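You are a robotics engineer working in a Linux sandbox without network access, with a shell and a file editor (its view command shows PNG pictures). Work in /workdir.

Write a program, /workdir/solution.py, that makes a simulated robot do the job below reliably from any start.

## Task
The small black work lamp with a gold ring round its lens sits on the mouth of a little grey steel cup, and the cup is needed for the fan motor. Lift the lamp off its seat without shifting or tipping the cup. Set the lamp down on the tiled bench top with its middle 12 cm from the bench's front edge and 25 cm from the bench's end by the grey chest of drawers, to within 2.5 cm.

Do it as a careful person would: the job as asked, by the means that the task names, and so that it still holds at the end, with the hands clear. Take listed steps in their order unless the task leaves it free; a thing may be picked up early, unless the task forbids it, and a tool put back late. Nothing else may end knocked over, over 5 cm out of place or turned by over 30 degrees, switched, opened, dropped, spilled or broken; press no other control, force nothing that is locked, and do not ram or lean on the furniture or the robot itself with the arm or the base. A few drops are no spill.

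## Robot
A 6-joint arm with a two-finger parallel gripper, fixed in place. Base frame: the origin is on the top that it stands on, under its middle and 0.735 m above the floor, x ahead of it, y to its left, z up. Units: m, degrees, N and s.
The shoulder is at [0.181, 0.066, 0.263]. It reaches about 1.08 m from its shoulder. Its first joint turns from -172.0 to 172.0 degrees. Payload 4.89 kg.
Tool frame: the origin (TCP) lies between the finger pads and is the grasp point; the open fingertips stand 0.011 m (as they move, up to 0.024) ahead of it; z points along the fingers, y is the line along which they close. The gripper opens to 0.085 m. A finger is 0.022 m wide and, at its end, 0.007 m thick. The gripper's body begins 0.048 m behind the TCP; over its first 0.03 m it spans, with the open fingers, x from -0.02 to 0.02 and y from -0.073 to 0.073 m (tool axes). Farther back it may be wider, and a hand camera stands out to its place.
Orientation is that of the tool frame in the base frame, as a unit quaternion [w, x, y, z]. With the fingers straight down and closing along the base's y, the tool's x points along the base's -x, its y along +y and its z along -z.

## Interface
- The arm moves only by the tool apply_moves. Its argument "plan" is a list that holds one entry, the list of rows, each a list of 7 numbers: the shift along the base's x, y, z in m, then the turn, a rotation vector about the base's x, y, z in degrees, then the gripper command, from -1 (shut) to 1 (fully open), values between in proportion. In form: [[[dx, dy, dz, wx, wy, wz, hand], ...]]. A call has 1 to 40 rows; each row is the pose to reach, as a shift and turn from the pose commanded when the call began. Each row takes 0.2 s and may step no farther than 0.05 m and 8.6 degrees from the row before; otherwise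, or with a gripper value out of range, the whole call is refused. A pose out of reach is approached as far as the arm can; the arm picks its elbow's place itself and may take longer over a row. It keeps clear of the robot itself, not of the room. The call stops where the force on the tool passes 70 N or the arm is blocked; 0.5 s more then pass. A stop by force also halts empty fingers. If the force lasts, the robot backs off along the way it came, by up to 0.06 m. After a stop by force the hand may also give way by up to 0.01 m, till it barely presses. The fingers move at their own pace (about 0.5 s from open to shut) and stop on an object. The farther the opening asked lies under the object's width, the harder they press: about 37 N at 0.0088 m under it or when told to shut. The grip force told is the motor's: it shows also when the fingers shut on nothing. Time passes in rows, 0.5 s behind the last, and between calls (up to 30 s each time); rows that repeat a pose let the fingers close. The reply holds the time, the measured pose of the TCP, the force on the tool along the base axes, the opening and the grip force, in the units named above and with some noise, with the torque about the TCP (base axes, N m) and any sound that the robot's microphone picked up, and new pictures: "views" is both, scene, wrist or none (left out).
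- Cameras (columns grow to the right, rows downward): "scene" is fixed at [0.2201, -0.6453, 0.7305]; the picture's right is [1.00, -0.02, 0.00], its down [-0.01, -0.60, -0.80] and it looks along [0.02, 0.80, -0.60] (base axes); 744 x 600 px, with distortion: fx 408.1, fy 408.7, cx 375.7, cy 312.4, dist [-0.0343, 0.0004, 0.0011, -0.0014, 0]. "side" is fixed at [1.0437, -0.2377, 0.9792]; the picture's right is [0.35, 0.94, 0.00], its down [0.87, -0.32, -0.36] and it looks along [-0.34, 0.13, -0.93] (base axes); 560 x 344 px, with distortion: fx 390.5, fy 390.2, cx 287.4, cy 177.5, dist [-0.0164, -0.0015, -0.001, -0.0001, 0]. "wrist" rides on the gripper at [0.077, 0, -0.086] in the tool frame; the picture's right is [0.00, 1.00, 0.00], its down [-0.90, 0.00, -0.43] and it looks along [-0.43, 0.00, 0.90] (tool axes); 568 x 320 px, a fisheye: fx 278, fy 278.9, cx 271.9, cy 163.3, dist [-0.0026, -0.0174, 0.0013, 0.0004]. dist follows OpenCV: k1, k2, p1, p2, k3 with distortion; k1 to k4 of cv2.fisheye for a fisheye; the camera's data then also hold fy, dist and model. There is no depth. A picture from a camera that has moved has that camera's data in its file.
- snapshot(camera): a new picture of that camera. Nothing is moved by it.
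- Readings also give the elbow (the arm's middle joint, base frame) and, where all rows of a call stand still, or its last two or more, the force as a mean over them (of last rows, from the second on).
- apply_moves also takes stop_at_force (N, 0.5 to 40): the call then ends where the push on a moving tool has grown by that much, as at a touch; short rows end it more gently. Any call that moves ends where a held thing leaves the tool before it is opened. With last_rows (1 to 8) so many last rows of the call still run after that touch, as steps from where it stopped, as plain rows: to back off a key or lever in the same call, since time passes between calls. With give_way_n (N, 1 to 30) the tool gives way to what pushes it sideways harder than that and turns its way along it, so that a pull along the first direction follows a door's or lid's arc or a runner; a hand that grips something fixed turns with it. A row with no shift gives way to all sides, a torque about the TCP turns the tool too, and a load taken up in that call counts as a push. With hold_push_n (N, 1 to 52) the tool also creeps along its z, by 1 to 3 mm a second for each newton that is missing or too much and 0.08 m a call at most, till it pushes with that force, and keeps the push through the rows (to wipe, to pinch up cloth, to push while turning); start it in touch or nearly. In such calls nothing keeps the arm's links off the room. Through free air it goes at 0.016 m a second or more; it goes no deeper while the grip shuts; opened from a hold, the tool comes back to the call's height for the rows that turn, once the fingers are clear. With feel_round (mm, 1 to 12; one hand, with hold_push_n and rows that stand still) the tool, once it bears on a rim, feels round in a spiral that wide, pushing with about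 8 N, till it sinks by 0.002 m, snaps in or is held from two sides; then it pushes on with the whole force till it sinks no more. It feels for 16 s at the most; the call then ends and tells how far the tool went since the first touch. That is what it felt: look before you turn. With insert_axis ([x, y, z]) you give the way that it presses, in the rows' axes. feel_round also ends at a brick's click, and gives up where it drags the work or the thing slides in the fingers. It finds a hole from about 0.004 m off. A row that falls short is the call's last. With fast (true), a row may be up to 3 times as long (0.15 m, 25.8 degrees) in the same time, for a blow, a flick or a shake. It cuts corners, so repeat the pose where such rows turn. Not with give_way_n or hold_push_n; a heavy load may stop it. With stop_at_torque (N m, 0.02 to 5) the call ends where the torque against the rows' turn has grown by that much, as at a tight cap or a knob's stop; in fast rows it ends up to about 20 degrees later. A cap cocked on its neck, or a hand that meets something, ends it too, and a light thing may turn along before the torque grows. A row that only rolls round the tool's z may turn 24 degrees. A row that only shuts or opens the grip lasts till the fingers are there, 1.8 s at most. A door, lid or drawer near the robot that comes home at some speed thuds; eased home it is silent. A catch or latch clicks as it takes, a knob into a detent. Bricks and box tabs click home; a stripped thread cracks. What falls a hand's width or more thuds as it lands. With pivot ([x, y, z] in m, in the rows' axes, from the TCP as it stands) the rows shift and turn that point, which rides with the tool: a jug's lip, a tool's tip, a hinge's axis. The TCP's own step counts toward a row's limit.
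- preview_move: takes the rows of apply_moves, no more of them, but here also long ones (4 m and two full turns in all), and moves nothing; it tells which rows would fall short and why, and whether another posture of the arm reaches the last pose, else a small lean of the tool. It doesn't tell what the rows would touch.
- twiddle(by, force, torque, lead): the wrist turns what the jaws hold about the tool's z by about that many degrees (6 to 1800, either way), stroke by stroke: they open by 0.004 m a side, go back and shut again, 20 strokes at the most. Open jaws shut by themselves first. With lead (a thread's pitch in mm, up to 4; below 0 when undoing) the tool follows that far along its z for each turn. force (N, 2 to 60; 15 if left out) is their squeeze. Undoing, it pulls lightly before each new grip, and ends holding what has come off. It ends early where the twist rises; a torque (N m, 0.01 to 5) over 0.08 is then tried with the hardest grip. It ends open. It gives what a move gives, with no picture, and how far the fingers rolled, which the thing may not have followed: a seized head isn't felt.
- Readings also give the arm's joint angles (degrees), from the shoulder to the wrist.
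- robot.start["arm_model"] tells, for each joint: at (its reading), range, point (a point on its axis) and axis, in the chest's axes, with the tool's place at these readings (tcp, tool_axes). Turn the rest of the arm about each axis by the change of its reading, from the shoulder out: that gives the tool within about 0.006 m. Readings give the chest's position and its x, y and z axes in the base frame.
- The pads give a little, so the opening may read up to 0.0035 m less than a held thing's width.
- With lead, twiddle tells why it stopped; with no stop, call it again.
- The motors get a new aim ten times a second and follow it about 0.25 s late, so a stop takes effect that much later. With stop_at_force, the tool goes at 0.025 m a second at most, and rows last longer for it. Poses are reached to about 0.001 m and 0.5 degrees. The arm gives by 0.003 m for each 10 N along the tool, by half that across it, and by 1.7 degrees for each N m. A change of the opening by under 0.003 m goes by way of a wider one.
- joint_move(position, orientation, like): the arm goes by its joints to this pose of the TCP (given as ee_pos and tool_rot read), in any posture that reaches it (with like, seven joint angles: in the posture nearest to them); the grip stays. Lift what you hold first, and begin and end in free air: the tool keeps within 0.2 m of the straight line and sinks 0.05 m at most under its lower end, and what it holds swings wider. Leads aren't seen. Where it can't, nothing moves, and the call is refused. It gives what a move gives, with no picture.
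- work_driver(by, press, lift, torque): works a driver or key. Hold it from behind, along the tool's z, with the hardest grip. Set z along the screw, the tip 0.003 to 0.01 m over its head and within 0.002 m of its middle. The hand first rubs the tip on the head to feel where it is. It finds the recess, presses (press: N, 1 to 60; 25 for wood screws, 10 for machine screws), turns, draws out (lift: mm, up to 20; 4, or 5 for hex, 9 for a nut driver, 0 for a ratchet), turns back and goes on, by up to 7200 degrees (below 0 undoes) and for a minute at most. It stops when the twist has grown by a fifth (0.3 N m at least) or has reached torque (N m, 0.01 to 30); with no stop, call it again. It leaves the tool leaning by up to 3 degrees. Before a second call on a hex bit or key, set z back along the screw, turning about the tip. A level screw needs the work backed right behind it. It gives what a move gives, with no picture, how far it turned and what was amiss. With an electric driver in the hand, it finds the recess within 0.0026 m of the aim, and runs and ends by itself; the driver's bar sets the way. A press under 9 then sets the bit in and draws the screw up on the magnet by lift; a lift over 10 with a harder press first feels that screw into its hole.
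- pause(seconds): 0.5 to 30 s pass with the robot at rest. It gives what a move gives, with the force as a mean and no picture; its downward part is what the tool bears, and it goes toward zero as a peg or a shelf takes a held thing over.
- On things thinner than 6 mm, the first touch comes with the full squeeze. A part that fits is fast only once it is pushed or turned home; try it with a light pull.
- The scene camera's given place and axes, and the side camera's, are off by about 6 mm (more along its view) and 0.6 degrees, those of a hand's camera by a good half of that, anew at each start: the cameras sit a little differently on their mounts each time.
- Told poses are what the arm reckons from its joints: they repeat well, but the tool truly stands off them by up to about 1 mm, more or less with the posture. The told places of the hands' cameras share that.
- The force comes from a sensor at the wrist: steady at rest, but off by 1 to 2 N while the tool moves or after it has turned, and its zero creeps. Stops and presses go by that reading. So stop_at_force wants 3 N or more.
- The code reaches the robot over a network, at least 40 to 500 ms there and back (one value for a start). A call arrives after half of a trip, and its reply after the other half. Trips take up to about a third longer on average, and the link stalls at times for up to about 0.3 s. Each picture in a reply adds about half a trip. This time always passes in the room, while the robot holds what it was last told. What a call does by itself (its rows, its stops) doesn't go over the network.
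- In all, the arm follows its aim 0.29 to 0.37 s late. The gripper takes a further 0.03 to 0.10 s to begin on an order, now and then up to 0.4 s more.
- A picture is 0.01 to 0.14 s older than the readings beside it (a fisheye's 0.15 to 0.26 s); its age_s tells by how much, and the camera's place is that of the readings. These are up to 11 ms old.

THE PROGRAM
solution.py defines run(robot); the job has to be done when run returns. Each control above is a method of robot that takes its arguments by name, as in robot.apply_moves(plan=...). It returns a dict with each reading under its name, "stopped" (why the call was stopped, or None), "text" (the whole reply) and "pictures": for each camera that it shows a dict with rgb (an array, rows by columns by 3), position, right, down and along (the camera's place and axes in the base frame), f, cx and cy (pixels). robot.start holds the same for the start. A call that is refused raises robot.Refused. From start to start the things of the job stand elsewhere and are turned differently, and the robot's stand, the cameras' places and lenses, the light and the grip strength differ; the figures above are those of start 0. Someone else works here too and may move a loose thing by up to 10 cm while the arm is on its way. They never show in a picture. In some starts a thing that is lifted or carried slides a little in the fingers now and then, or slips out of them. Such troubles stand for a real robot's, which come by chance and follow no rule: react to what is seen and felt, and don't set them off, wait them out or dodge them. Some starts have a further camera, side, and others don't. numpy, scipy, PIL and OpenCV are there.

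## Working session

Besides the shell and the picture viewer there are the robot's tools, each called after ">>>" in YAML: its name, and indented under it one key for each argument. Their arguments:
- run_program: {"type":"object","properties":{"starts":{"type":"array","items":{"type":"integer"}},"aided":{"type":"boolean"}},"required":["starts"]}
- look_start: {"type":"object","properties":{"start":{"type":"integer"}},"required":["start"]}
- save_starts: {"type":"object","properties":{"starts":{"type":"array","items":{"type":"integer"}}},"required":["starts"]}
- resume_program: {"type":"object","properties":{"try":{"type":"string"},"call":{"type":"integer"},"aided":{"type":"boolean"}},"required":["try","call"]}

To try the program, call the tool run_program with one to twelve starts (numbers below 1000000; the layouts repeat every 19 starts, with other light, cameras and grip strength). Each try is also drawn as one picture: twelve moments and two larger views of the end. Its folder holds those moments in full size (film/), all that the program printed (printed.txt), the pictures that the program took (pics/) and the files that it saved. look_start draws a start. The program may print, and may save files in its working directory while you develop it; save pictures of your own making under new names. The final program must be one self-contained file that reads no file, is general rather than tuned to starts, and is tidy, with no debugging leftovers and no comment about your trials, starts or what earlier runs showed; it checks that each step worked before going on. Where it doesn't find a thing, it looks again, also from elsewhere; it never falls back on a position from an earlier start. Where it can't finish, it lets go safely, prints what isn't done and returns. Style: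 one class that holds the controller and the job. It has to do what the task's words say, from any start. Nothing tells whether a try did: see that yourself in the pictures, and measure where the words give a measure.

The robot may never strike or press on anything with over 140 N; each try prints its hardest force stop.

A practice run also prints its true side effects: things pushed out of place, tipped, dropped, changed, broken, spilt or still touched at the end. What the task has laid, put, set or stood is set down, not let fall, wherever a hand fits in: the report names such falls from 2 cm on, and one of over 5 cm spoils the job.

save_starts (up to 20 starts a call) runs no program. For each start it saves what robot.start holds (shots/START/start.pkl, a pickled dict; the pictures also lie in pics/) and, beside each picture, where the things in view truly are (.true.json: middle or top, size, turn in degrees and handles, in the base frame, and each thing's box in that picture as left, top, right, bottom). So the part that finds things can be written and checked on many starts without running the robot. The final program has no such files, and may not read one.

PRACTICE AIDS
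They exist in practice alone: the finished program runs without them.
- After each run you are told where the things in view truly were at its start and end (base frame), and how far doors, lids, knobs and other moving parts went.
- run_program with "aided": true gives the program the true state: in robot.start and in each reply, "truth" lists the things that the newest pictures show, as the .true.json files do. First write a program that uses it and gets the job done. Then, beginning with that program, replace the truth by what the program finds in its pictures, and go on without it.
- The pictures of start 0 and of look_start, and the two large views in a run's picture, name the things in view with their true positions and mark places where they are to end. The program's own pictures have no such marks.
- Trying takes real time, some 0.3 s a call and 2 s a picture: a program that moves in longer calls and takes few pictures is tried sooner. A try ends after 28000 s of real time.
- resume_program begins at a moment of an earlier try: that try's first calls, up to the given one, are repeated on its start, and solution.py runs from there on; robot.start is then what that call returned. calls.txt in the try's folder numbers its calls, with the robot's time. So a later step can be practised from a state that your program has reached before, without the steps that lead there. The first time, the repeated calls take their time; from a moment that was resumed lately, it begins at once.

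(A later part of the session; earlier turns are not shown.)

```bash
cd /workdir; mkdir -p view; python3 -c "
import pickle,json,cv2,numpy as np
ims=[];sd=[]
for s in range(19):
    d=pickle.load(open(f'shots/{s}/start.pkl','rb'))
    im=d['pictures']['scene']['rgb'][:,:,::-1].copy(); cv2.putText(im,str(s),(10,40),0,1.3,(0,255,0),3); ims.append(im)
    im=d['pictures']['side']['rgb'][:,:,::-1].copy(); cv2.putText(im,str(s),(10,40),0,1.3,(0,255,0),3); sd.append(im)
ims.append(ims[0]*0); sd.append(sd[0]*0)
cv2.imwrite('view/scenes_a.png',np.vstack([np.hstack([ims[i] for i in r]) for r in [(1,2),(4,6)]]))
cv2.imwrite('view/scenes.jpg',cv2.resize(np.vstack([np.hstack(ims[i*5:i*5+5]) for i in range(4)]),None,fx=.53,fy=.53,interpolation=cv2.INTER_AREA))
cv2.imwrite('view/sides.jpg',cv2.resize(np.vstack([np.hstack(sd[i*4:i*4+4]) for i in range(5)]),None,fx=.85,fy=.85,interpolation=cv2.INTER_AREA))
"
```

```text
(no output)
```

View /workdir/view/scenes.jpg

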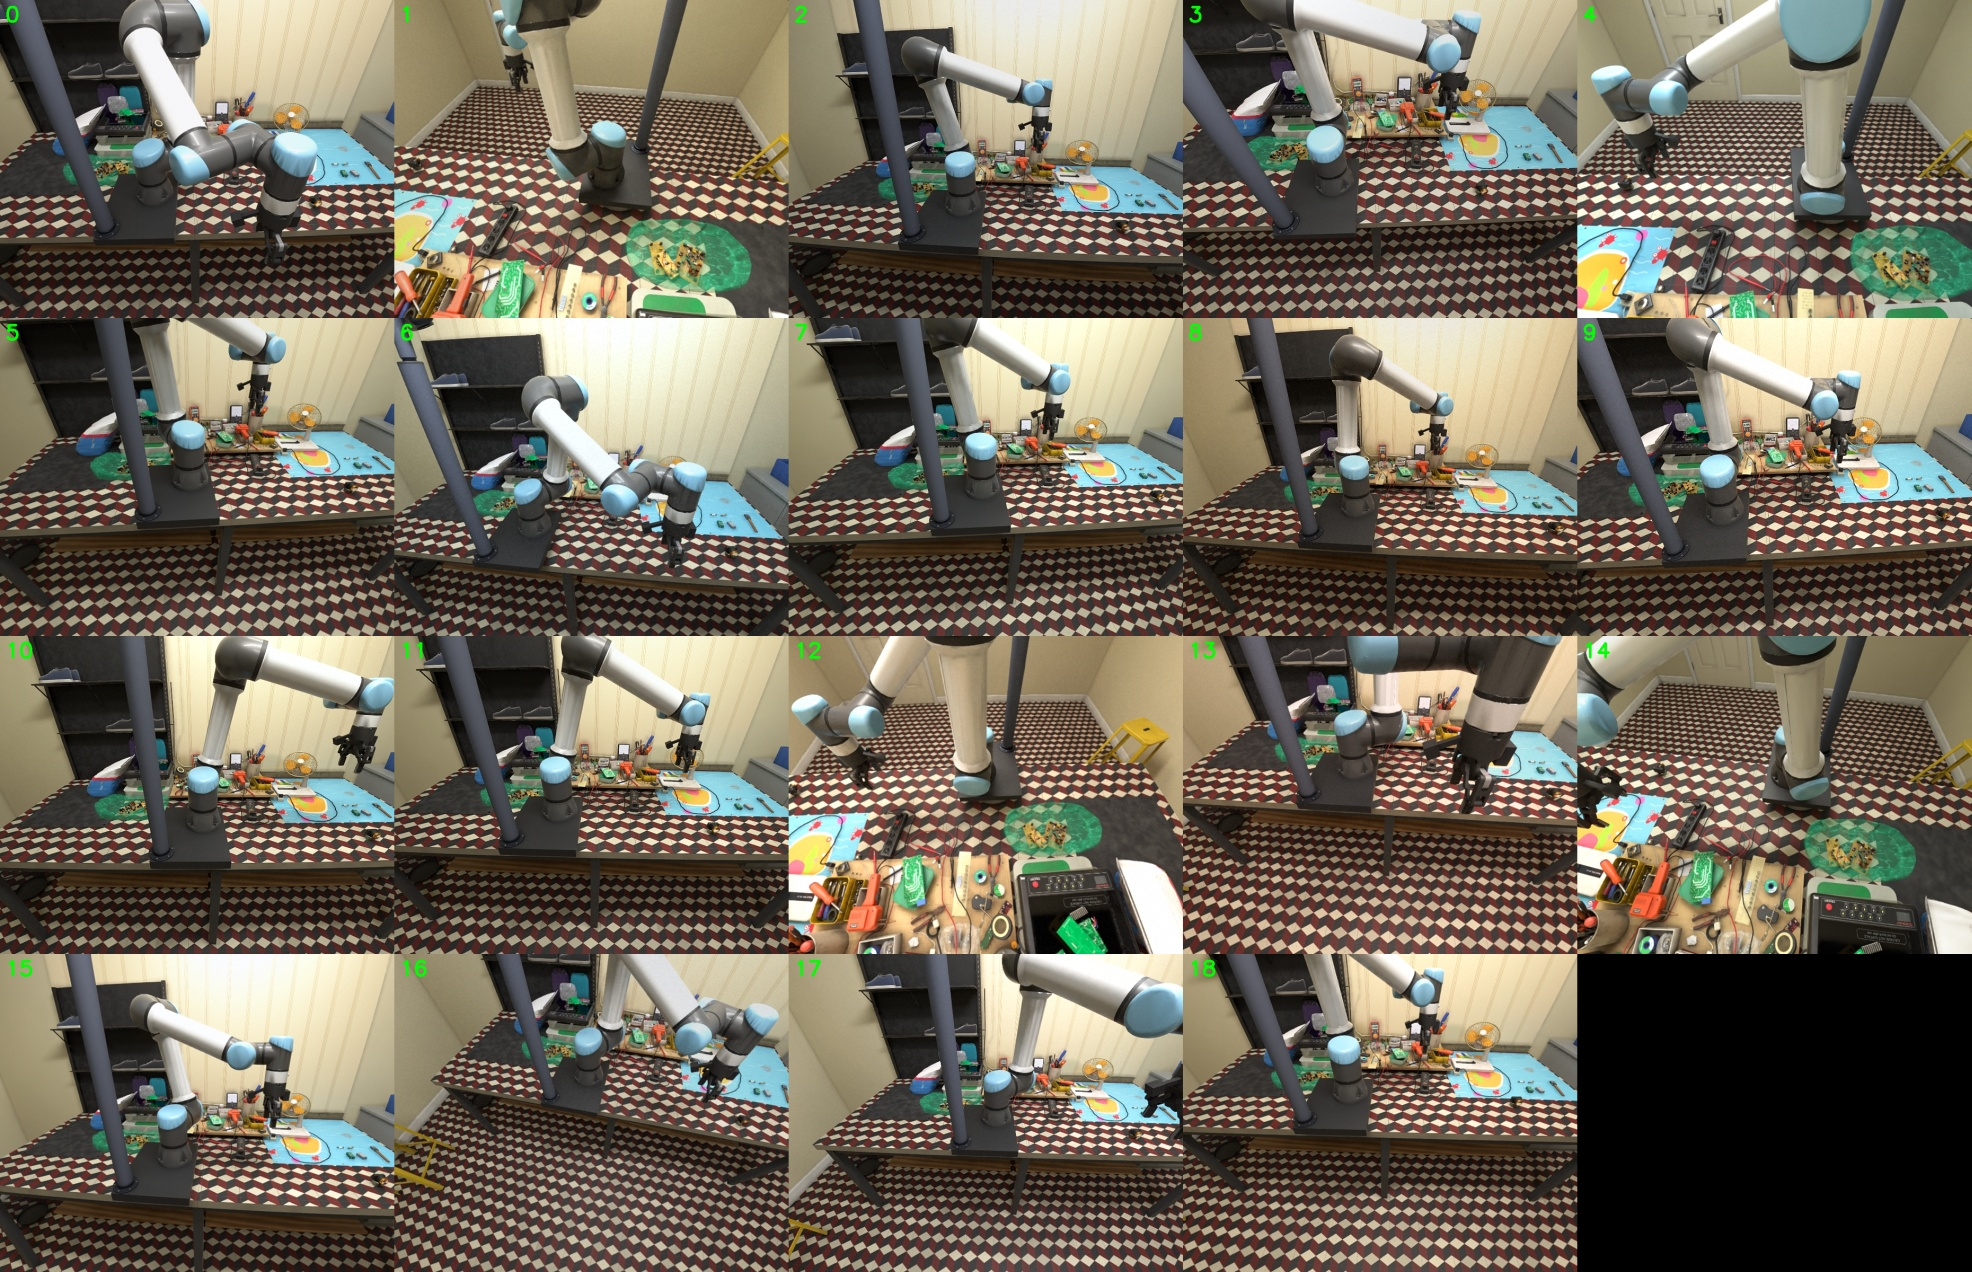

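View /workdir/view/sides.jpg

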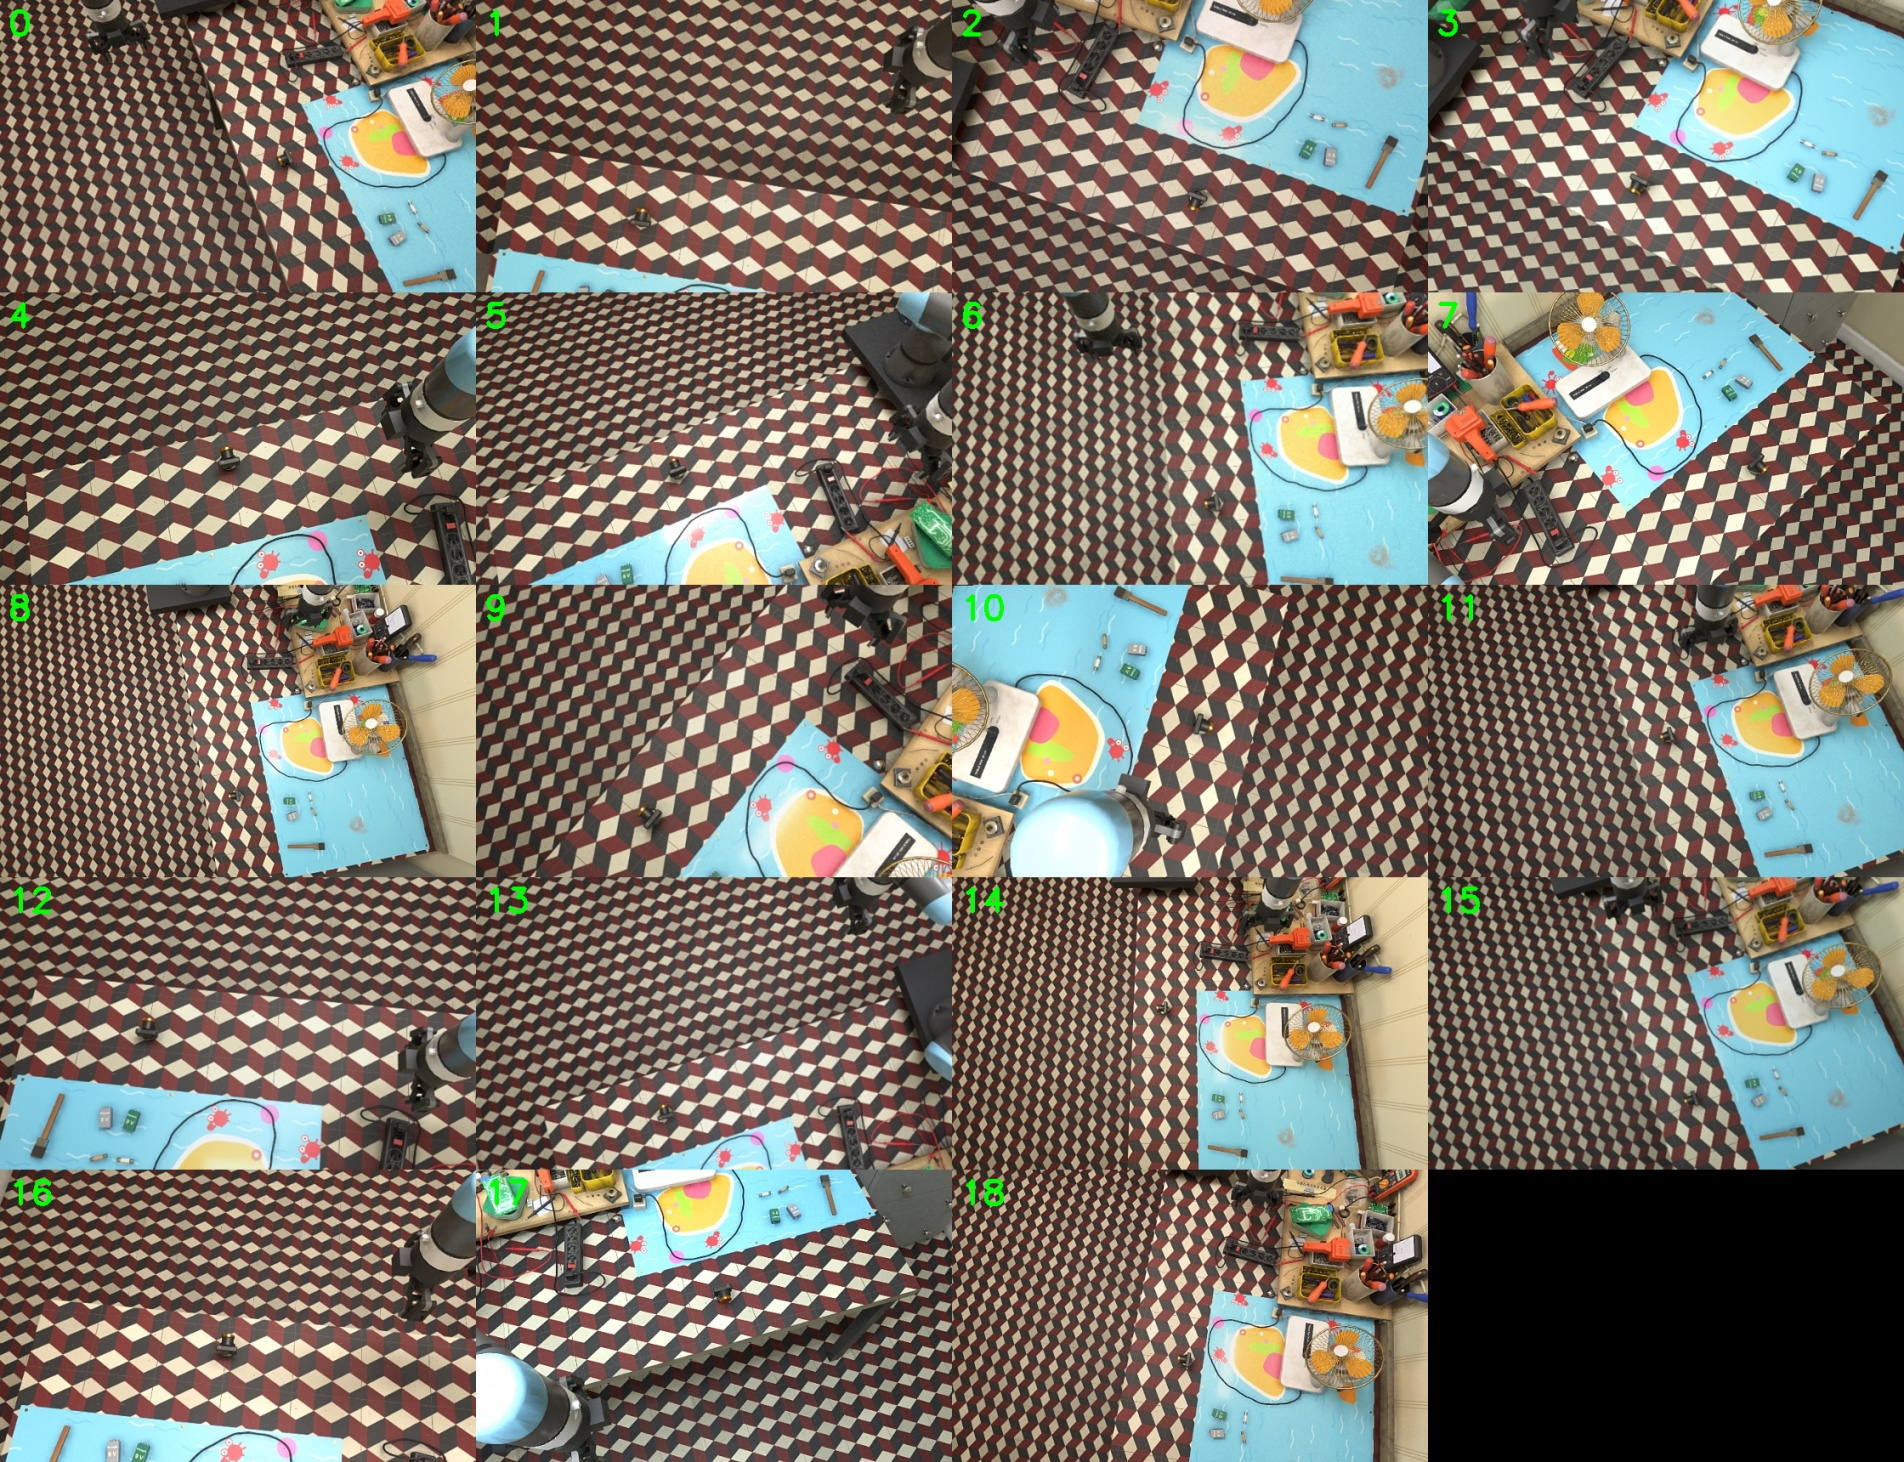

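```bash
cd /workdir; python3 -c "
import pickle,json
allt={}
for s in range(19):
    T={}
    for c in ['scene','side','wrist']:
        for t in json.load(open(f'shots/{s}/pics/000_{c}.true.json'))['things']:
            t.pop('box',None); T[t['name']]=t
    d=pickle.load(open(f'shots/{s}/start.pkl','rb'))
    print(s,T['small work lamp']['centre'],T['small work lamp']['yaw'],T['tiled bench top']['top'],T['tiled bench top']['yaw'],d['ee_pos'],d['joint angles'],d['gripper_width'],d['pictures']['wrist']['cx'],d['pictures']['wrist']['dist'])
    if T['tiled bench top']['top'][0]==0.35: allt.update(T)
for k,v in allt.items(): print(v)
"
```

```text
0 [0.763, -0.006, 0.038] 0.0 [0.35, 0.0, 0.0] 0.0 [0.3955, -0.3376, 0.2455] [-61.5, 2.6, 0.0, 118.0, 120.7, 90.0, -61.5] 0.0851 271.9 [-0.0026 -0.0174  0.0013  0.0004]
1 [0.976, -0.006, 0.038] 0.0 [0.35, 0.0, 0.0] 0.0 [0.5009, -0.361, 0.2627] [-52.9, 13.8, 0.0, 102.1, 115.8, 90.0, -52.8] 0.0853 271.9 [-0.0026 -0.0174  0.0013  0.0004]
2 [0.754, -0.006, 0.038] 0.0 [0.3, 0.0, 0.0] 0.0 [0.3905, 0.197, 0.3121] [10.4, -15.4, 0.0, 123.0, 107.6, 90.0, 10.4] 0.085 271.9 [-0.0026 -0.0174  0.0013  0.0004]
3 [0.689, -0.006, 0.038] 0.0 [0.35, 0.0, 0.0] 0.0 [0.4798, 0.1351, 0.3378] [0.2, -7.8, 0.0, 113.2, 105.4, 90.0, 0.2] 0.085 271.9 [-0.0026 -0.0174  0.0013  0.0004]
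4 [0.87, -0.058, 0.038] 0.0 [0.35, 0.0, 0.0] 0.0 [0.5891, 0.0432, 0.2559] [-10.0, 9.2, 0.0, 108.9, 118.1, 89.9, -9.9] 0.0853 271.9 [-0.0026 -0.0174  0.0013  0.0004]
5 [0.814, -0.006, 0.038] 0.0 [0.35, 0.0, 0.0] 0.0 [0.3839, 0.2789, 0.3063] [22.4, -8.4, 0.0, 118.5, 110.1, 89.9, 22.4] 0.0852 271.9 [-0.0026 -0.0174  0.0013  0.0004]
6 [0.977, -0.006, 0.038] 0.0 [0.35, 0.0, 0.0] 0.0 [0.5978, -0.2157, 0.24] [-35.2, 16.4, 0.0, 102.4, 118.8, 90.0, -35.2] 0.0852 271.9 [-0.0026 -0.0174  0.0013  0.0004]
7 [0.92, -0.006, 0.038] 0.0 [0.35, 0.0, 0.0] 0.0 [0.3921, 0.2058, 0.2664] [11.7, -11.6, 0.0, 127.4, 115.8, 90.0, 11.8] 0.0853 271.9 [-0.0026 -0.0174  0.0013  0.0004]
8 [0.965, -0.006, 0.038] 0.0 [0.35, 0.0, 0.0] 0.0 [0.4408, 0.3308, 0.2756] [25.6, 4.4, 0.0, 111.1, 115.5, 90.0, 25.5] 0.0852 271.9 [-0.0026 -0.0174  0.0013  0.0004]
9 [1.015, -0.006, 0.038] 0.0 [0.35, 0.0, 0.0] 0.0 [0.5053, 0.0976, 0.2928] [-4.7, -3.3, 0.0, 116.2, 112.7, 90.1, -4.6] 0.0852 271.9 [-0.0026 -0.0174  0.0013  0.0004]
10 [0.843, -0.006, 0.038] 0.0 [0.25, 0.0, 0.0] 0.0 [0.6409, 0.0453, 0.3367] [-8.9, 12.0, 0.0, 92.8, 104.8, 90.0, -8.8] 0.0851 271.9 [-0.0026 -0.0174  0.0013  0.0004]
11 [0.762, -0.006, 0.038] 0.0 [0.35, 0.0, 0.0] 0.0 [0.6111, 0.1554, 0.2611] [2.2, 14.3, 0.0, 101.7, 115.8, 90.0, 2.2] 0.0853 271.9 [-0.0026 -0.0174  0.0013  0.0004]
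12 [1.023, -0.006, 0.038] 0.0 [0.35, 0.0, 0.0] 0.0 [0.4707, 0.0808, 0.197] [-7.5, -0.9, 0.0, 130.3, 129.6, 90.0, -7.4] 0.085 271.9 [-0.0026 -0.0174  0.0013  0.0004]
13 [0.963, -0.006, 0.038] 0.0 [0.35, 0.0, 0.0] 0.0 [0.3646, -0.3504, 0.3054] [-65.7, -3.0, 0.0, 113.9, 111.0, 90.0, -65.8] 0.0852 271.9 [-0.0026 -0.0174  0.0013  0.0004]
14 [0.679, -0.006, 0.038] 0.0 [0.35, 0.0, 0.0] 0.0 [0.5078, 0.3318, 0.2962] [22.6, 10.3, 0.0, 101.0, 111.2, 89.9, 22.6] 0.0851 271.9 [-0.0026 -0.0174  0.0013  0.0004]
15 [0.959, -0.006, 0.038] 0.0 [0.3, 0.0, 0.0] 0.0 [0.442, 0.0115, 0.2928] [-18.8, -14.8, 0.0, 125.6, 110.9, 90.0, -18.9] 0.0851 271.9 [-0.0026 -0.0174  0.0013  0.0004]
16 [0.87, -0.049, 0.038] 0.0 [0.35, 0.0, 0.0] 0.0 [0.5438, -0.124, 0.2476] [-30.0, 5.6, 0.0, 114.4, 120.0, 90.0, -29.9] 0.0851 271.9 [-0.0026 -0.0174  0.0013  0.0004]
17 [0.806, -0.006, 0.038] 0.0 [0.35, 0.0, 0.0] 0.0 [0.4948, -0.3096, 0.3261] [-50.0, 5.8, 0.0, 101.7, 107.5, 90.0, -50.0] 0.0851 271.9 [-0.0026 -0.0174  0.0013  0.0004]
18 [0.87, 0.066, 0.038] 0.0 [0.35, 0.0, 0.0] 0.0 [0.3907, 0.2114, 0.232] [12.6, -8.5, 0.0, 130.8, 122.4, 90.0, 12.6] 0.0852 271.9 [-0.0026 -0.0174  0.0013  0.0004]
{'name': 'small work lamp', 'centre': [0.87, 0.066, 0.038], 'size': [0.05, 0.041, 0.031], 'yaw': 0.0, 'tilt': 1, 'foot_top_z': [0.022, 0.053]}
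{'name': 'tiled bench top', 'top': [0.35, 0.0, 0.0], 'size': [1.7, 0.23], 'yaw': 0.0}
{'name': 'soldering gun plug', 'centre': [0.424, 0.168, 0.039], 'size': [0.024, 0.016, 0.022], 'yaw': -9.0, 'tilt': 0, 'foot_top_z': [0.028, 0.05]}
{'name': 'power strip switch', 'centre': [0.43, 0.2, 0.03], 'moves': 'turns', 'axis': [0.16, 0.99, 0.0], 'pivot': [0.429, 0.2, 0.028], 'now': 12.0, 'shut_open': [-12.0, 12.0]}
{'name': 'soldering gun cord', 'centre': [0.421, 0.229, 0.023], 'corners': [[0.422, 0.419, 0.098], [0.422, 0.419, 0.098], [0.383, 0.138, 0.003], [0.506, 0.139, 0.009]], 'top_z': 0.099}
{'name': 'power strip', 'centre': [0.437, 0.247, 0.014], 'size': [0.048, 0.2, 0.027], 'yaw': -9.0, 'tilt': 0, 'foot_top_z': [0.0, 0.027]}
{'name': 'steel wire', 'centre': [0.5, 0.397, 0.047], 'size': [0.049, 0.054, 0.006], 'yaw': 0.0, 'tilt': 0, 'foot_top_z': [0.044, 0.05]}
{'name': 'red analogue probe', 'centre': [0.466, 0.381, 0.049], 'size': [0.114, 0.008, 0.008], 'yaw': -71.0, 'tilt': 0, 'foot_top_z': [0.045, 0.053]}
{'name': 'thermostat', 'centre': [0.586, 0.39, 0.055], 'size': [0.042, 0.036, 0.02], 'yaw': 35.0, 'tilt': 0, 'foot_top_z': [0.045, 0.065]}
{'name': 'steel cap', 'centre': [0.577, 0.341, 0.008], 'size': [0.026, 0.026, 0.016], 'yaw': 0.0, 'tilt': 0, 'foot_top_z': [0.0, 0.016]}
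{'name': 'black analogue probe', 'centre': [0.371, 0.403, 0.049], 'size': [0.114, 0.008, 0.008], 'yaw': -148.0, 'tilt': 0, 'foot_top_z': [0.045, 0.053]}
{'name': 'steel motor cap', 'centre': [0.87, -0.043, 0.011], 'size': [0.04, 0.039, 0.022], 'yaw': 0.0, 'tilt': 0, 'foot_top_z': [0.0, 0.022]}
{'name': 'paper scrap', 'centre': [0.381, 0.416, 0.045], 'corners': [[0.394, 0.452, 0.045], [0.351, 0.439, 0.045], [0.368, 0.381, 0.045], [0.411, 0.394, 0.045]], 'top_z': 0.046, 'own_corners': [[0.368, 0.381, 0.045], [0.411, 0.394, 0.045], [0.394, 0.452, 0.045], [0.351, 0.439, 0.045]], 'lies_open': 1.0}
{'name': 'red multimeter probe', 'centre': [0.284, 0.32, 0.004], 'size': [0.114, 0.008, 0.008], 'yaw': 160.0, 'tilt': 0, 'foot_top_z': [0.0, 0.008]}
{'name': 'brass fitting', 'centre': [0.547, 0.443, 0.063], 'size': [0.024, 0.024, 0.016], 'yaw': 23.0, 'tilt': 48, 'foot_top_z': [0.047, 0.08]}
{'name': 'fan plug', 'centre': [0.655, 0.372, 0.034], 'size': [0.024, 0.016, 0.022], 'yaw': -10.0, 'tilt': 0, 'foot_top_z': [0.023, 0.045]}
{'name': 'socket block', 'centre': [0.655, 0.372, 0.012], 'size': [0.038, 0.038, 0.022], 'yaw': -10.0, 'tilt': 0, 'foot_top_z': [0.001, 0.023]}
{'name': 'fan cord', 'centre': [0.837, 0.273, 0.007], 'corners': [[0.928, 0.474, 0.011], [0.675, 0.369, 0.038], [0.738, 0.147, 0.003], [0.958, 0.289, 0.003]], 'top_z': 0.042}
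{'name': 'washer', 'centre': [0.529, 0.409, 0.046], 'size': [0.007, 0.006, 0.002], 'yaw': 0.0, 'tilt': 0, 'foot_top_z': [0.045, 0.047]}
{'name': 'power circuit board', 'centre': [0.289, 0.444, 0.094], 'size': [0.065, 0.156, 0.022], 'yaw': 13.0, 'tilt': 0, 'foot_top_z': [0.083, 0.105]}
{'name': 'soldering gun trigger', 'centre': [0.397, 0.488, 0.1], 'handles': [[0.391, 0.488, 0.1]], 'moves': 'slides', 'axis': [1.0, 0.04, -0.02], 'now': -0.0, 'shut_open': [0.0, 0.004]}
{'name': 'white connector', 'centre': [0.35, 0.43, 0.051], 'size': [0.014, 0.028, 0.012], 'yaw': 0.0, 'tilt': 2, 'foot_top_z': [0.045, 0.057]}
{'name': 'food box lid', 'centre': [0.294, 0.455, 0.081], 'size': [0.098, 0.134, 0.004], 'yaw': -22.0, 'tilt': 0, 'foot_top_z': [0.079, 0.083]}
{'name': 'red clip jaw', 'centre': [0.237, 0.369, 0.052], 'handles': [[0.232, 0.362, 0.057]], 'moves': 'turns', 'axis': [0.77, -0.64, 0.0], 'pivot': [0.238, 0.37, 0.049], 'now': -0.0, 'shut_open': [0.0, 28.0]}
{'name': 'crocodile clip', 'centre': [0.238, 0.37, 0.047], 'size': [0.033, 0.008, 0.004], 'yaw': 50.0, 'tilt': 0, 'foot_top_z': [0.045, 0.049]}
{'name': 'red clip lead', 'centre': [0.222, 0.317, 0.015], 'corners': [[0.228, 0.358, 0.047], [0.224, 0.353, 0.048], [0.237, 0.275, 0.003], [0.244, 0.271, 0.001]], 'top_z': 0.048}
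{'name': 'soldering gun', 'centre': [0.391, 0.497, 0.106], 'size': [0.137, 0.158, 0.043], 'yaw': 2.0, 'tilt': 2, 'foot_top_z': [0.082, 0.131]}
{'name': 'small flat screwdriver', 'centre': [0.571, 0.492, 0.056], 'size': [0.016, 0.014, 0.112], 'yaw': -1.0, 'tilt': 90, 'foot_top_z': [0.049, 0.063]}
{'name': 'stout screwdriver', 'centre': [0.568, 0.488, 0.099], 'size': [0.025, 0.022, 0.15], 'yaw': 50.0, 'tilt': 86, 'foot_top_z': [0.077, 0.121]}
{'name': 'screw', 'centre': [0.503, 0.475, 0.057], 'size': [0.02, 0.006, 0.006], 'yaw': 93.0, 'tilt': 20, 'foot_top_z': [0.051, 0.063]}
{'name': 'fine flat screwdriver', 'centre': [0.536, 0.608, 0.131], 'size': [0.01, 0.009, 0.19], 'yaw': -3.0, 'tilt': 31, 'foot_top_z': [0.048, 0.215]}
```

>>> look_start:
  start: 10

```text
clock: 0.0
ee_pos: [0.6409, 0.0453, 0.3367]
tool_rot: [0.0, 0.0, 1.0, 0.0]
force: [0.0, 0.0, 0.0]
moment: [0.0, 0.0, 0.0]
gripper_width: 0.0851
grip_force: 0.2
joint angles: [-8.9, 12.0, 0.0, 92.8, 104.8, 90.0, -8.8]
elbow: [0.1479, -0.0073, 0.6789]
chest position: [0.0, 0.0001, 0.263]
chest axes: [[1.0, 0.0, 0.0], [0.0, 1.0, 0.0], [0.0, 0.0, 1.0]]
pictures: runs/002_start10/pics/000_scene.png, runs/002_start10/pics/000_wrist.png, runs/002_start10/pics/000_side.png
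```

>>> look_start:
  start: 17

```text
clock: 0.0
ee_pos: [0.4948, -0.3096, 0.3261]
tool_rot: [0.0, 0.0, 1.0, 0.0]
force: [0.0, 0.0, 0.0]
moment: [0.0, 0.0, 0.0]
gripper_width: 0.0851
grip_force: 0.1
joint angles: [-50.0, 5.8, 0.0, 101.7, 107.5, 90.0, -50.0]
elbow: [0.093, -0.028, 0.6861]
chest position: [0.0001, -0.0001, 0.2631]
chest axes: [[1.0, 0.0, 0.0], [0.0, 1.0, 0.0], [0.0, 0.0, 1.0]]
pictures: runs/003_start17/pics/000_scene.png, runs/003_start17/pics/000_wrist.png, runs/003_start17/pics/000_side.png
```

View /workdir/runs/002_start10/pics/000_wrist.png

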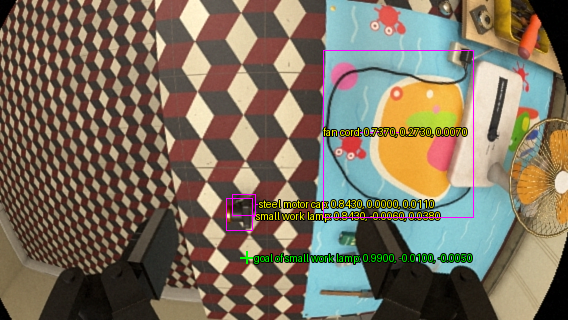

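View /workdir/runs/002_start10/pics/000_side.png

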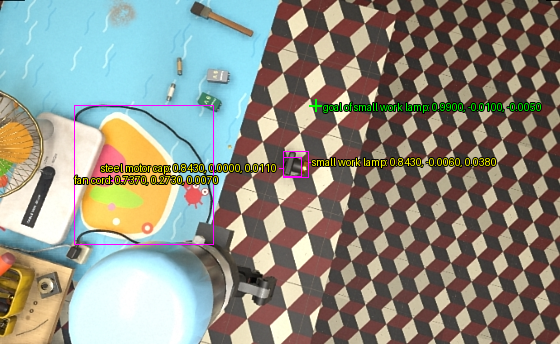

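View /workdir/runs/003_start17/pics/000_side.png

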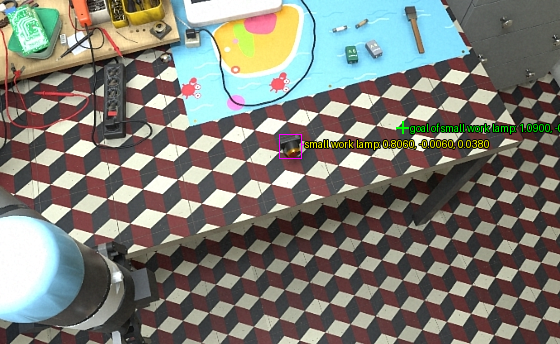

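```bash
cd /workdir; mkdir -p dev; cat > dev/kin.py <<'EOF'
import pickle, numpy as np
from scipy.spatial.transform import Rotation as Rot
from scipy.optimize import least_squares
d=pickle.load(open('/workdir/shots/0/start.pkl','rb'))
M=d['arm_model']; chest=np.array(d['chest position'])
def fk(q):
    R=np.eye(3);t=np.zeros(3)
    for qi,a,p,ax in zip(q,M['at'],M['point'],M['axis']):
        Ri=Rot.from_rotvec(np.radians(qi-a)*np.array(ax)).as_matrix(); p=np.array(p)
        t=t+R@(p-Ri@p); R=R@Ri
    return R@np.array(M['tcp'])+t+chest, R@np.array(M['tool_axes']).T
def tool(head,tilt):
    return (Rot.from_euler('z',head,degrees=True)*Rot.from_euler('y',-tilt,degrees=True)*Rot.from_euler('x',180,degrees=True)).as_matrix()
def ik(p,R,q0):
    def f(q):
        pp,RR=fk(q); return np.r_[(pp-p)*1000,Rot.from_matrix(RR@R.T).as_rotvec()*300]
    r=least_squares(f,q0); return r.x,np.linalg.norm(r.fun)
if __name__=='__main__':
    for s in (1,5):
        e=pickle.load(open(f'/workdir/shots/{s}/start.pkl','rb')); print(fk(e['joint angles'])[0],e['ee_pos'])
    np.set_printoptions(precision=1,suppress=True)
    for p in [(1.09,-.01,.018),(1.09,-.01,.06),(0.68,0,.04),(.87,.066,.04),(1.02,0,.04)]:
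      for head in (0,15,30):
        for tilt in (30,35,40,45,50):
            q,e=ik(np.array(p),tool(head,tilt),[-8,50,0,60,80,90,170]); print(p,head,tilt,q,round(e,1))
EOF
python3 dev/kin.py
```

```text
[ 0.50068083 -0.36071669  0.26226343] [0.5009, -0.361, 0.2627]
[0.38399164 0.27899532 0.30664637] [0.3839, 0.2789, 0.3063]
(1.09, -0.01, 0.018) 0 30 [ -9.1  94.2  -0.    3.6 127.5  85.5 172.1] 0.0
(1.09, -0.01, 0.018) 0 35 [ -9.3  88.1   0.   19.3 142.1  84.7 172.4] 0.0
(1.09, -0.01, 0.018) 0 40 [ -9.5  86.6   0.   25.6 151.9  83.9 172.7] 0.0
(1.09, -0.01, 0.018) 0 45 [ -9.6 114.6  -0.  -29.4 129.8  83.2 173.2] 0.0
(1.09, -0.01, 0.018) 0 50 [ -9.8  87.1  -0.   31.3 168.1  82.5 173.7] 0.0
(1.09, -0.01, 0.018) 15 30 [-11.   95.8   0.   -0.  123.3  77.3 157.1] 2.1
(1.09, -0.01, 0.018) 15 35 [-11.5  89.1   0.   16.6 137.8  75.2 157.8] 0.0
(1.09, -0.01, 0.018) 15 40 [-12.   87.3   0.   23.6 147.7  73.  158.7] 0.0
(1.09, -0.01, 0.018) 15 45 [-12.5 113.4   0.  -27.5 127.4  71.  159.8] 0.0
(1.09, -0.01, 0.018) 15 50 [-12.9  87.7  -0.   29.5 163.6  69.  161.2] 0.0
(1.09, -0.01, 0.018) 30 30 [-12.8  95.4  -0.   -0.  119.4  70.2 141.7] 10.8
(1.09, -0.01, 0.018) 30 35 [-13.4  96.5   0.   -0.  123.6  66.8 142.3] 2.1
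(1.09, -0.01, 0.018) 30 40 [-14.2  91.5   0.   13.3 135.9  63.4 143.3] 0.0
(1.09, -0.01, 0.018) 30 45 [-14.9  90.4   0.   18.9 144.5  60.1 144.9] 0.0
(1.09, -0.01, 0.018) 30 50 [-15.5 111.2  -0.  -21.1 129.9  56.9 146.8] 0.0
(1.09, -0.01, 0.06) 0 30 [ -9.1  87.8  -0.   10.9 128.4  85.5 172.1] 0.0
(1.09, -0.01, 0.06) 0 35 [ -9.3  83.6  -0.   22.6 140.8  84.7 172.4] 0.0
(1.09, -0.01, 0.06) 0 40 [ -9.5  82.1   0.   28.9 150.5  83.9 172.7] 0.0
(1.09, -0.01, 0.06) 0 45 [ -9.6 113.2   0.  -32.8 125.   83.2 173.2] 0.0
(1.09, -0.01, 0.06) 0 50 [ -9.8  82.3   0.   35.2 167.   82.5 173.7] 0.0
(1.09, -0.01, 0.06) 15 30 [-11.   95.   -0.   -4.7 117.7  77.3 157.1] 0.0
(1.09, -0.01, 0.06) 15 35 [-11.5 103.8   0.  -20.2 115.6  75.2 157.8] 0.0
(1.09, -0.01, 0.06) 15 40 [-12.   82.7  -0.   26.9 146.4  73.  158.7] 0.0
(1.09, -0.01, 0.06) 15 45 [-12.5 112.   -0.  -31.  122.6  71.  159.8] 0.0
(1.09, -0.01, 0.06) 15 50 [-12.9 114.8   0.  -33.4 127.9  69.  161.2] 0.0
(1.09, -0.01, 0.06) 30 30 [-12.7  92.4  -0.   -0.  116.2  70.2 141.6] 8.4
(1.09, -0.01, 0.06) 30 35 [-13.4  96.6  -0.   -6.4 117.1  66.8 142.2] 0.0
(1.09, -0.01, 0.06) 30 40 [-14.2  86.2   0.   18.1 135.4  63.4 143.3] 0.0
(1.09, -0.01, 0.06) 30 45 [-14.9 107.6   0.  -23.3 119.6  60.1 144.9] 0.0
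(1.09, -0.01, 0.06) 30 50 [-15.5 110.5   0.  -25.9 124.4  56.9 146.8] 0.0
(0.68, 0, 0.04) 0 30 [-15.6  42.2   0.  121.8 193.1  82.3 166.4] 0.0
(0.68, 0, 0.04) 0 35 [-16.2  44.5  -0.  123.5 202.   80.8 166.6] 0.0
(0.68, 0, 0.04) 0 40 [-16.8  47.3  -0.  124.7 210.8  79.3 167. ] 0.0
(0.68, 0, 0.04) 0 45 [-17.4  50.5   0.  125.4 219.6  77.8 167.5] 0.0
(0.68, 0, 0.04) 0 50 [-18.   54.   -0.  125.5 228.1  76.3 168.2] 0.0
(0.68, 0, 0.04) 15 30 [-19.   41.5  -0.  121.6 188.6  73.8 149.7] 0.0
(0.68, 0, 0.04) 15 35 [-20.2  43.7   0.  123.3 196.8  70.7 150. ] 0.0
(0.68, 0, 0.04) 15 40 [-21.4  46.3  -0.  124.6 205.   67.6 150.5] 0.0
(0.68, 0, 0.04) 15 45 [-22.6  49.4   0.  125.4 213.2  64.4 151.4] 0.0
(0.68, 0, 0.04) 15 50 [-23.8  52.9  -0.  125.6 221.3  61.3 152.7] 0.0
(0.68, 0, 0.04) 30 30 [-21.7  40.6   0.  120.  180.3  66.9 132.4] 0.0
(0.68, 0, 0.04) 30 35 [-23.3  42.4   0.  121.7 186.8  62.6 132.3] 0.0
(0.68, 0, 0.04) 30 40 [-24.9  44.7  -0.  122.9 193.4  58.3 132.5] 0.0
(0.68, 0, 0.04) 30 45 [-26.5  47.5  -0.  123.8 200.1  53.9 133.1] 0.0
(0.68, 0, 0.04) 30 50 [-28.   50.6  -0.  124.1 207.   49.5 134.2] 0.0
(0.87, 0.066, 0.04) 0 30 [ -5.7  55.    0.   86.5 171.4  87.2 175.1] 0.0
(0.87, 0.066, 0.04) 0 35 [ -5.9  56.   -0.   88.7 179.5  86.7 175.2] 0.0
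(0.87, 0.066, 0.04) 0 40 [ -6.   57.3   0.   90.4 187.5  86.2 175.4] 0.0
(0.87, 0.066, 0.04) 0 45 [ -6.2  59.    0.   91.5 195.4  85.7 175.6] 0.0
(0.87, 0.066, 0.04) 0 50 [ -6.3  61.   -0.   92.1 203.   85.2 175.9] 0.0
(0.87, 0.066, 0.04) 15 30 [ -8.3  54.7   0.   86.5 169.2  78.6 159.6] 0.0
(0.87, 0.066, 0.04) 15 35 [ -8.9  55.6  -0.   88.8 177.   76.6 160.1] 0.0
(0.87, 0.066, 0.04) 15 40 [ -9.5  56.9   0.   90.5 184.8  74.6 160.8] 0.0
(0.87, 0.066, 0.04) 15 45 [-10.1  58.6   0.   91.7 192.5  72.6 161.7] 0.0
(0.87, 0.066, 0.04) 15 50 [-10.6  60.6   0.   92.3 200.   70.7 162.9] 0.0
(0.87, 0.066, 0.04) 30 30 [-10.5  54.8  -0.   84.9 163.4  71.  143.5] 0.0
(0.87, 0.066, 0.04) 30 35 [-11.5  55.5   0.   87.1 170.3  67.7 144.1] 0.0
(0.87, 0.066, 0.04) 30 40 [-12.5  56.7   0.   88.8 177.3  64.3 145. ] 0.0
(0.87, 0.066, 0.04) 30 45 [-13.4  58.3   0.   90.  184.4  60.9 146.3] 0.0
(0.87, 0.066, 0.04) 30 50 [-14.3  60.4   0.   90.6 191.4  57.7 147.9] 0.0
(1.02, 0, 0.04) 0 30 [ -9.2  71.5  -0.   48.9 150.   85.4 172. ] 0.0
(1.02, 0, 0.04) 0 35 [ -9.4  71.2   0.   52.7 158.5  84.6 172.3] 0.0
(1.02, 0, 0.04) 0 40 [ -9.6  71.5   0.   55.5 166.6  83.9 172.6] 0.0
(1.02, 0, 0.04) 0 45 [ -9.8  72.3   0.   57.5 174.4  83.1 173.1] 0.0
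(1.02, 0, 0.04) 0 50 [-10.   73.6   0.   58.6 181.8  82.4 173.6] 0.0
(1.02, 0, 0.04) 15 30 [-11.3  71.6   0.   48.  147.   77.2 156.9] 0.0
(1.02, 0, 0.04) 15 35 [-11.8 120.9  -0.  -51.8 101.   75.  157.5] 0.0
(1.02, 0, 0.04) 15 40 [-12.4  71.6   0.   54.7 162.9  72.8 158.4] 0.0
(1.02, 0, 0.04) 15 45 [-12.9  72.4   0.   56.6 170.5  70.7 159.5] 0.0
(1.02, 0, 0.04) 15 50 [-13.4  73.7   0.   57.8 177.8  68.6 160.9] 0.0
(1.02, 0, 0.04) 30 30 [-13.   72.7   0.   44.4 140.   70.  141. ] 0.0
(1.02, 0, 0.04) 30 35 [-13.9 118.4  -0.  -48.2  97.   66.6 141.8] 0.0
(1.02, 0, 0.04) 30 40 [-14.7  72.5   0.   51.  154.3  63.1 142.8] 0.0
(1.02, 0, 0.04) 30 45 [-15.5  73.3  -0.   52.9 161.2  59.7 144.3] 0.0
(1.02, 0, 0.04) 30 50 [-16.2  74.6   0.   53.9 168.   56.4 146.2] 0.0
```

```bash
cd /workdir; cat > solution.py <<'EOF'
import numpy as np, pickle
from scipy.spatial.transform import Rotation as Rot
def tool(head,tilt):
    return Rot.from_euler('z',head,degrees=True)*Rot.from_euler('y',-tilt,degrees=True)*Rot.from_euler('x',180,degrees=True)
class J:
    def __init__(s,robot):
        s.r=robot; s.last=robot.start; s.head=180.; s.tilt=0.; s.hand=1; s.pics=[]
    def go(s,p,head,tilt,views='wrist'):
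        p0=np.array(s.last['ee_pos']); w,x,y,z=s.last['tool_rot']; R0=Rot.from_quat([x,y,z,w]); p=np.array(p,float)
        n=int(max(1,np.ceil(np.linalg.norm(p-p0)/.04),np.ceil(np.hypot(head-s.head,tilt-s.tilt)/6)))
        rows=[]
        for k in list(range(1,n+1))+[n,n]:
            a=k/n; R=tool(s.head+a*(head-s.head),s.tilt+a*(tilt-s.tilt))
            rows.append([*(a*(p-p0)),*(R*R0.inv()).as_rotvec(degrees=True),s.hand])
        rows=[[float(v) for v in r] for r in rows]
        s.last=s.r.apply_moves(plan=[rows],views=views); s.head=head; s.tilt=tilt
        print(np.round(p,3),head,tilt,s.last['ee_pos'],s.last['joint angles'],s.last['stopped'],s.last['clock'],s.last['force'])
def run(robot):
    j=J(robot)
    L=[t for t in robot.start['truth'] if t['name']=='small work lamp'][0]['centre']; L=np.array(L)
    p=robot.start['ee_pos']
    j.go([p[0],p[1],.33],180,0,'none')
    j.go([.6,-.02,.33],90,0,'none')
    j.go([.6,-.02,.30],5,20)
    print(j.last['text'])
    for x in (.7,.8,.9,1.0,1.08):
        j.go([x,-.02,.27],5,35)
    j.go([1.08,-.02,.25],5,50)
    j.go([1.08,-.10,.25],0,50)
    j.go([1.08,.06,.25],8,50)
    j.go([1.08,-.02,.15],5,50)
    j.go(L+[0,0,.12],0,35)
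    j.go(L+[-.02,0,.06],0,35)
    j.go(L+[-.04,0,.04],0,35)
    j.go(L+[-.10,0,.04],0,60)
    j.go(L+[0,0,.08],0,0)
    for h in (0,45,90,135,180,225,270,315):
        j.go(L+[0,0,.045],h,0)
    j.go(L+[0,0,.08],270,0,'none')
    j.go(L+[0,-.02,.045],270,-30)
    j.go(L+[0,0.03,.05],270,30)
    j.go(L+[0,0,.08],180,0,'none')
    j.go(L+[-.02,0,.045],180,-30)
    j.go(L+[0,0,.08],90,0,'none')
    j.go(L+[0,0.02,.045],90,-25,'both')
    print(j.last['text'],list(j.last),list(j.last['pictures']))
    print(robot.snapshot(camera='side').keys())
    print(robot.preview_move(plan=[[[.5,0,0,0,0,0,1]]]))
EOF
```

```text
(no output)
```

>>> run_program:
  starts: [0]
  aided: true

```text
start 0: the program ran to its end; ended at 86 s after 34 calls; force stops 0; side effects: none; picture: runs/004_start0/film.png
truly, at the start (base frame, m): small work lamp middle [0.763, -0.006, 0.038], turned 0.0 degrees; tiled bench top top [0.35, 0.0, 0.0], turned 0.0 degrees
truly, at the end (base frame, m): small work lamp middle [0.763, -0.006, 0.038], turned 0.0 degrees; tiled bench top top [0.35, 0.0, 0.0], turned 0.0 degrees; work lamp button middle [0.778, 0.007, 0.052], slid to -0.0 (shut 0.0, open 0.002); steel motor cap middle [0.763, 0.0, 0.011], turned 0.0 degrees; fan cord middle [0.837, 0.273, 0.007]; block battery middle [1.03, 0.209, 0.01], turned 170.0 degrees; soldering gun plug middle [0.424, 0.168, 0.039], turned -9.0 degrees; fan plug middle [0.655, 0.372, 0.034], turned -10.0 degrees; socket block middle [0.655, 0.372, 0.012], turned -10.0 degrees; steel cap middle [0.577, 0.341, 0.008], turned 0.0 degrees; power strip switch middle [0.43, 0.2, 0.03], turned to 12.0 degrees (shut -12.0, open 12.0); block battery middle [1.09, 0.209, 0.01], turned -170.0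 degrees; cartridge fuse middle [1.03, 0.298, 0.006], turned 0.0 degrees; power strip middle [0.437, 0.247, 0.014], turned -9.0 degrees; soldering gun cord middle [0.421, 0.229, 0.023]; thermostat middle [0.586, 0.39, 0.055], turned 35.0 degrees
truly, parts that move: power strip switch turns from -12 (shut) to 12 (open) degrees: 12 at the start, 12 to 12 on the way, 12 at the end; work lamp button slides from 0 (shut) to 2 (open) mm: -0 at the start, -0 to -0 on the way, -0 at the end
r); short by 0.284 m and 0.0 degrees; no clear posture reaches the last pose from here)', 'truth': [{'name': 'small work lamp', 'centre': [0.763, -0.006, 0.038], 'size': [0.05, 0.041, 0.031], 'yaw': 0.0, 'tilt': 1, 'foot_top_z': [0.022, 0.053]}, {'name': 'tiled bench top', 'top': [0.35, 0.0, 0.0], 'size': [1.7, 0.23], 'yaw': 0.0}, {'name': 'work lamp button', 'centre': [0.778, 0.007, 0.052], 'handles': [[0.778, 0.007, 0.053]], 'moves': 'slides', 'axis': [0.0, 0.01, -1.0], 'now': -0.0, 'shut_open': [0.0, 0.002]}, {'name': 'steel motor cap', 'centre': [0.763, 0.0, 0.011], 'size': [0.04, 0.039, 0.022], 'yaw': 0.0, 'tilt': 0, 'foot_top_z': [0.0, 0.022]}, {'name': 'fan cord', 'centre': [0.837, 0.273, 0.007], 'corners': [[0.928, 0.474, 0.011], [0.675, 0.369, 0.038], [0.738, 0.147, 0.003], [0.958, 0.289, 0.003]], 'top_z': 0.042}, {'name': 'block battery', 'centre': [1.03, 0.209, 0.01], 'size': [0.026, 0.048, 0.017], 'yaw': 170.0, 'tilt': 0, 'foot_top_z': [0.001, 0.018]}, {'name': 'soldering gun plug', 'centre': [0.424, 0.168, 0.039], 'size': [0.024, 0.016, 0.022], 'yaw': -9.0, 'tilt': 0, 'foot_top_z': [0.028, 0.05]}, {'name': 'fan plug', 'centre': [0.655, 0.372, 0.034], 'size': [0.024, 0.016, 0.022], 'yaw': -10.0, 'tilt': 0, 'foot_top_z': [0.023, 0.045]}, {'name': 'socket block', 'centre': [0.655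, 0.372, 0.012], 'size': [0.038, 0.038, 0.022], 'yaw': -10.0, 'tilt': 0, 'foot_top_z': [0.001, 0.023]}, {'name': 'steel cap', 'centre': [0.577, 0.341, 0.008], 'size': [0.026, 0.026, 0.016], 'yaw': 0.0, 'tilt': 0, 'foot_top_z': [0.0, 0.016]}, {'name': 'power strip switch', 'centre': [0.43, 0.2, 0.03], 'moves': 'turns', 'axis': [0.16, 0.99, 0.0], 'pivot': [0.429, 0.2, 0.028], 'now': 12.0, 'shut_open': [-12.0, 12.0]}, {'name': 'block battery', 'centre': [1.09, 0.209, 0.01], 'size': [0.026, 0.048, 0.017], 'yaw': -170.0, 'tilt': 0, 'foot_top_z': [0.001, 0.018]}, {'name': 'cartridge fuse', 'centre': [1.03, 0.298, 0.006], 'size': [0.038, 0.01, 0.01], 'yaw': 0.0, 'tilt': 22, 'foot_top_z': [-0.001, 0.013]}, {'name': 'power strip', 'centre': [0.437, 0.247, 0.014], 'size': [0.048, 0.2, 0.027], 'yaw': -9.0, 'tilt': 0, 'foot_top_z': [0.0, 0.027]}, {'name': 'soldering gun cord', 'centre': [0.421, 0.229, 0.023], 'corners': [[0.422, 0.419, 0.098], [0.422, 0.419, 0.098], [0.383, 0.138, 0.003], [0.506, 0.139, 0.009]], 'top_z': 0.099}, {'name': 'thermostat', 'centre': [0.586, 0.39, 0.055], 'size': [0.042, 0.036, 0.02], 'yaw': 35.0, 'tilt': 0, 'foot_top_z': [0.045, 0.065]}], 'pictures': {}}
```

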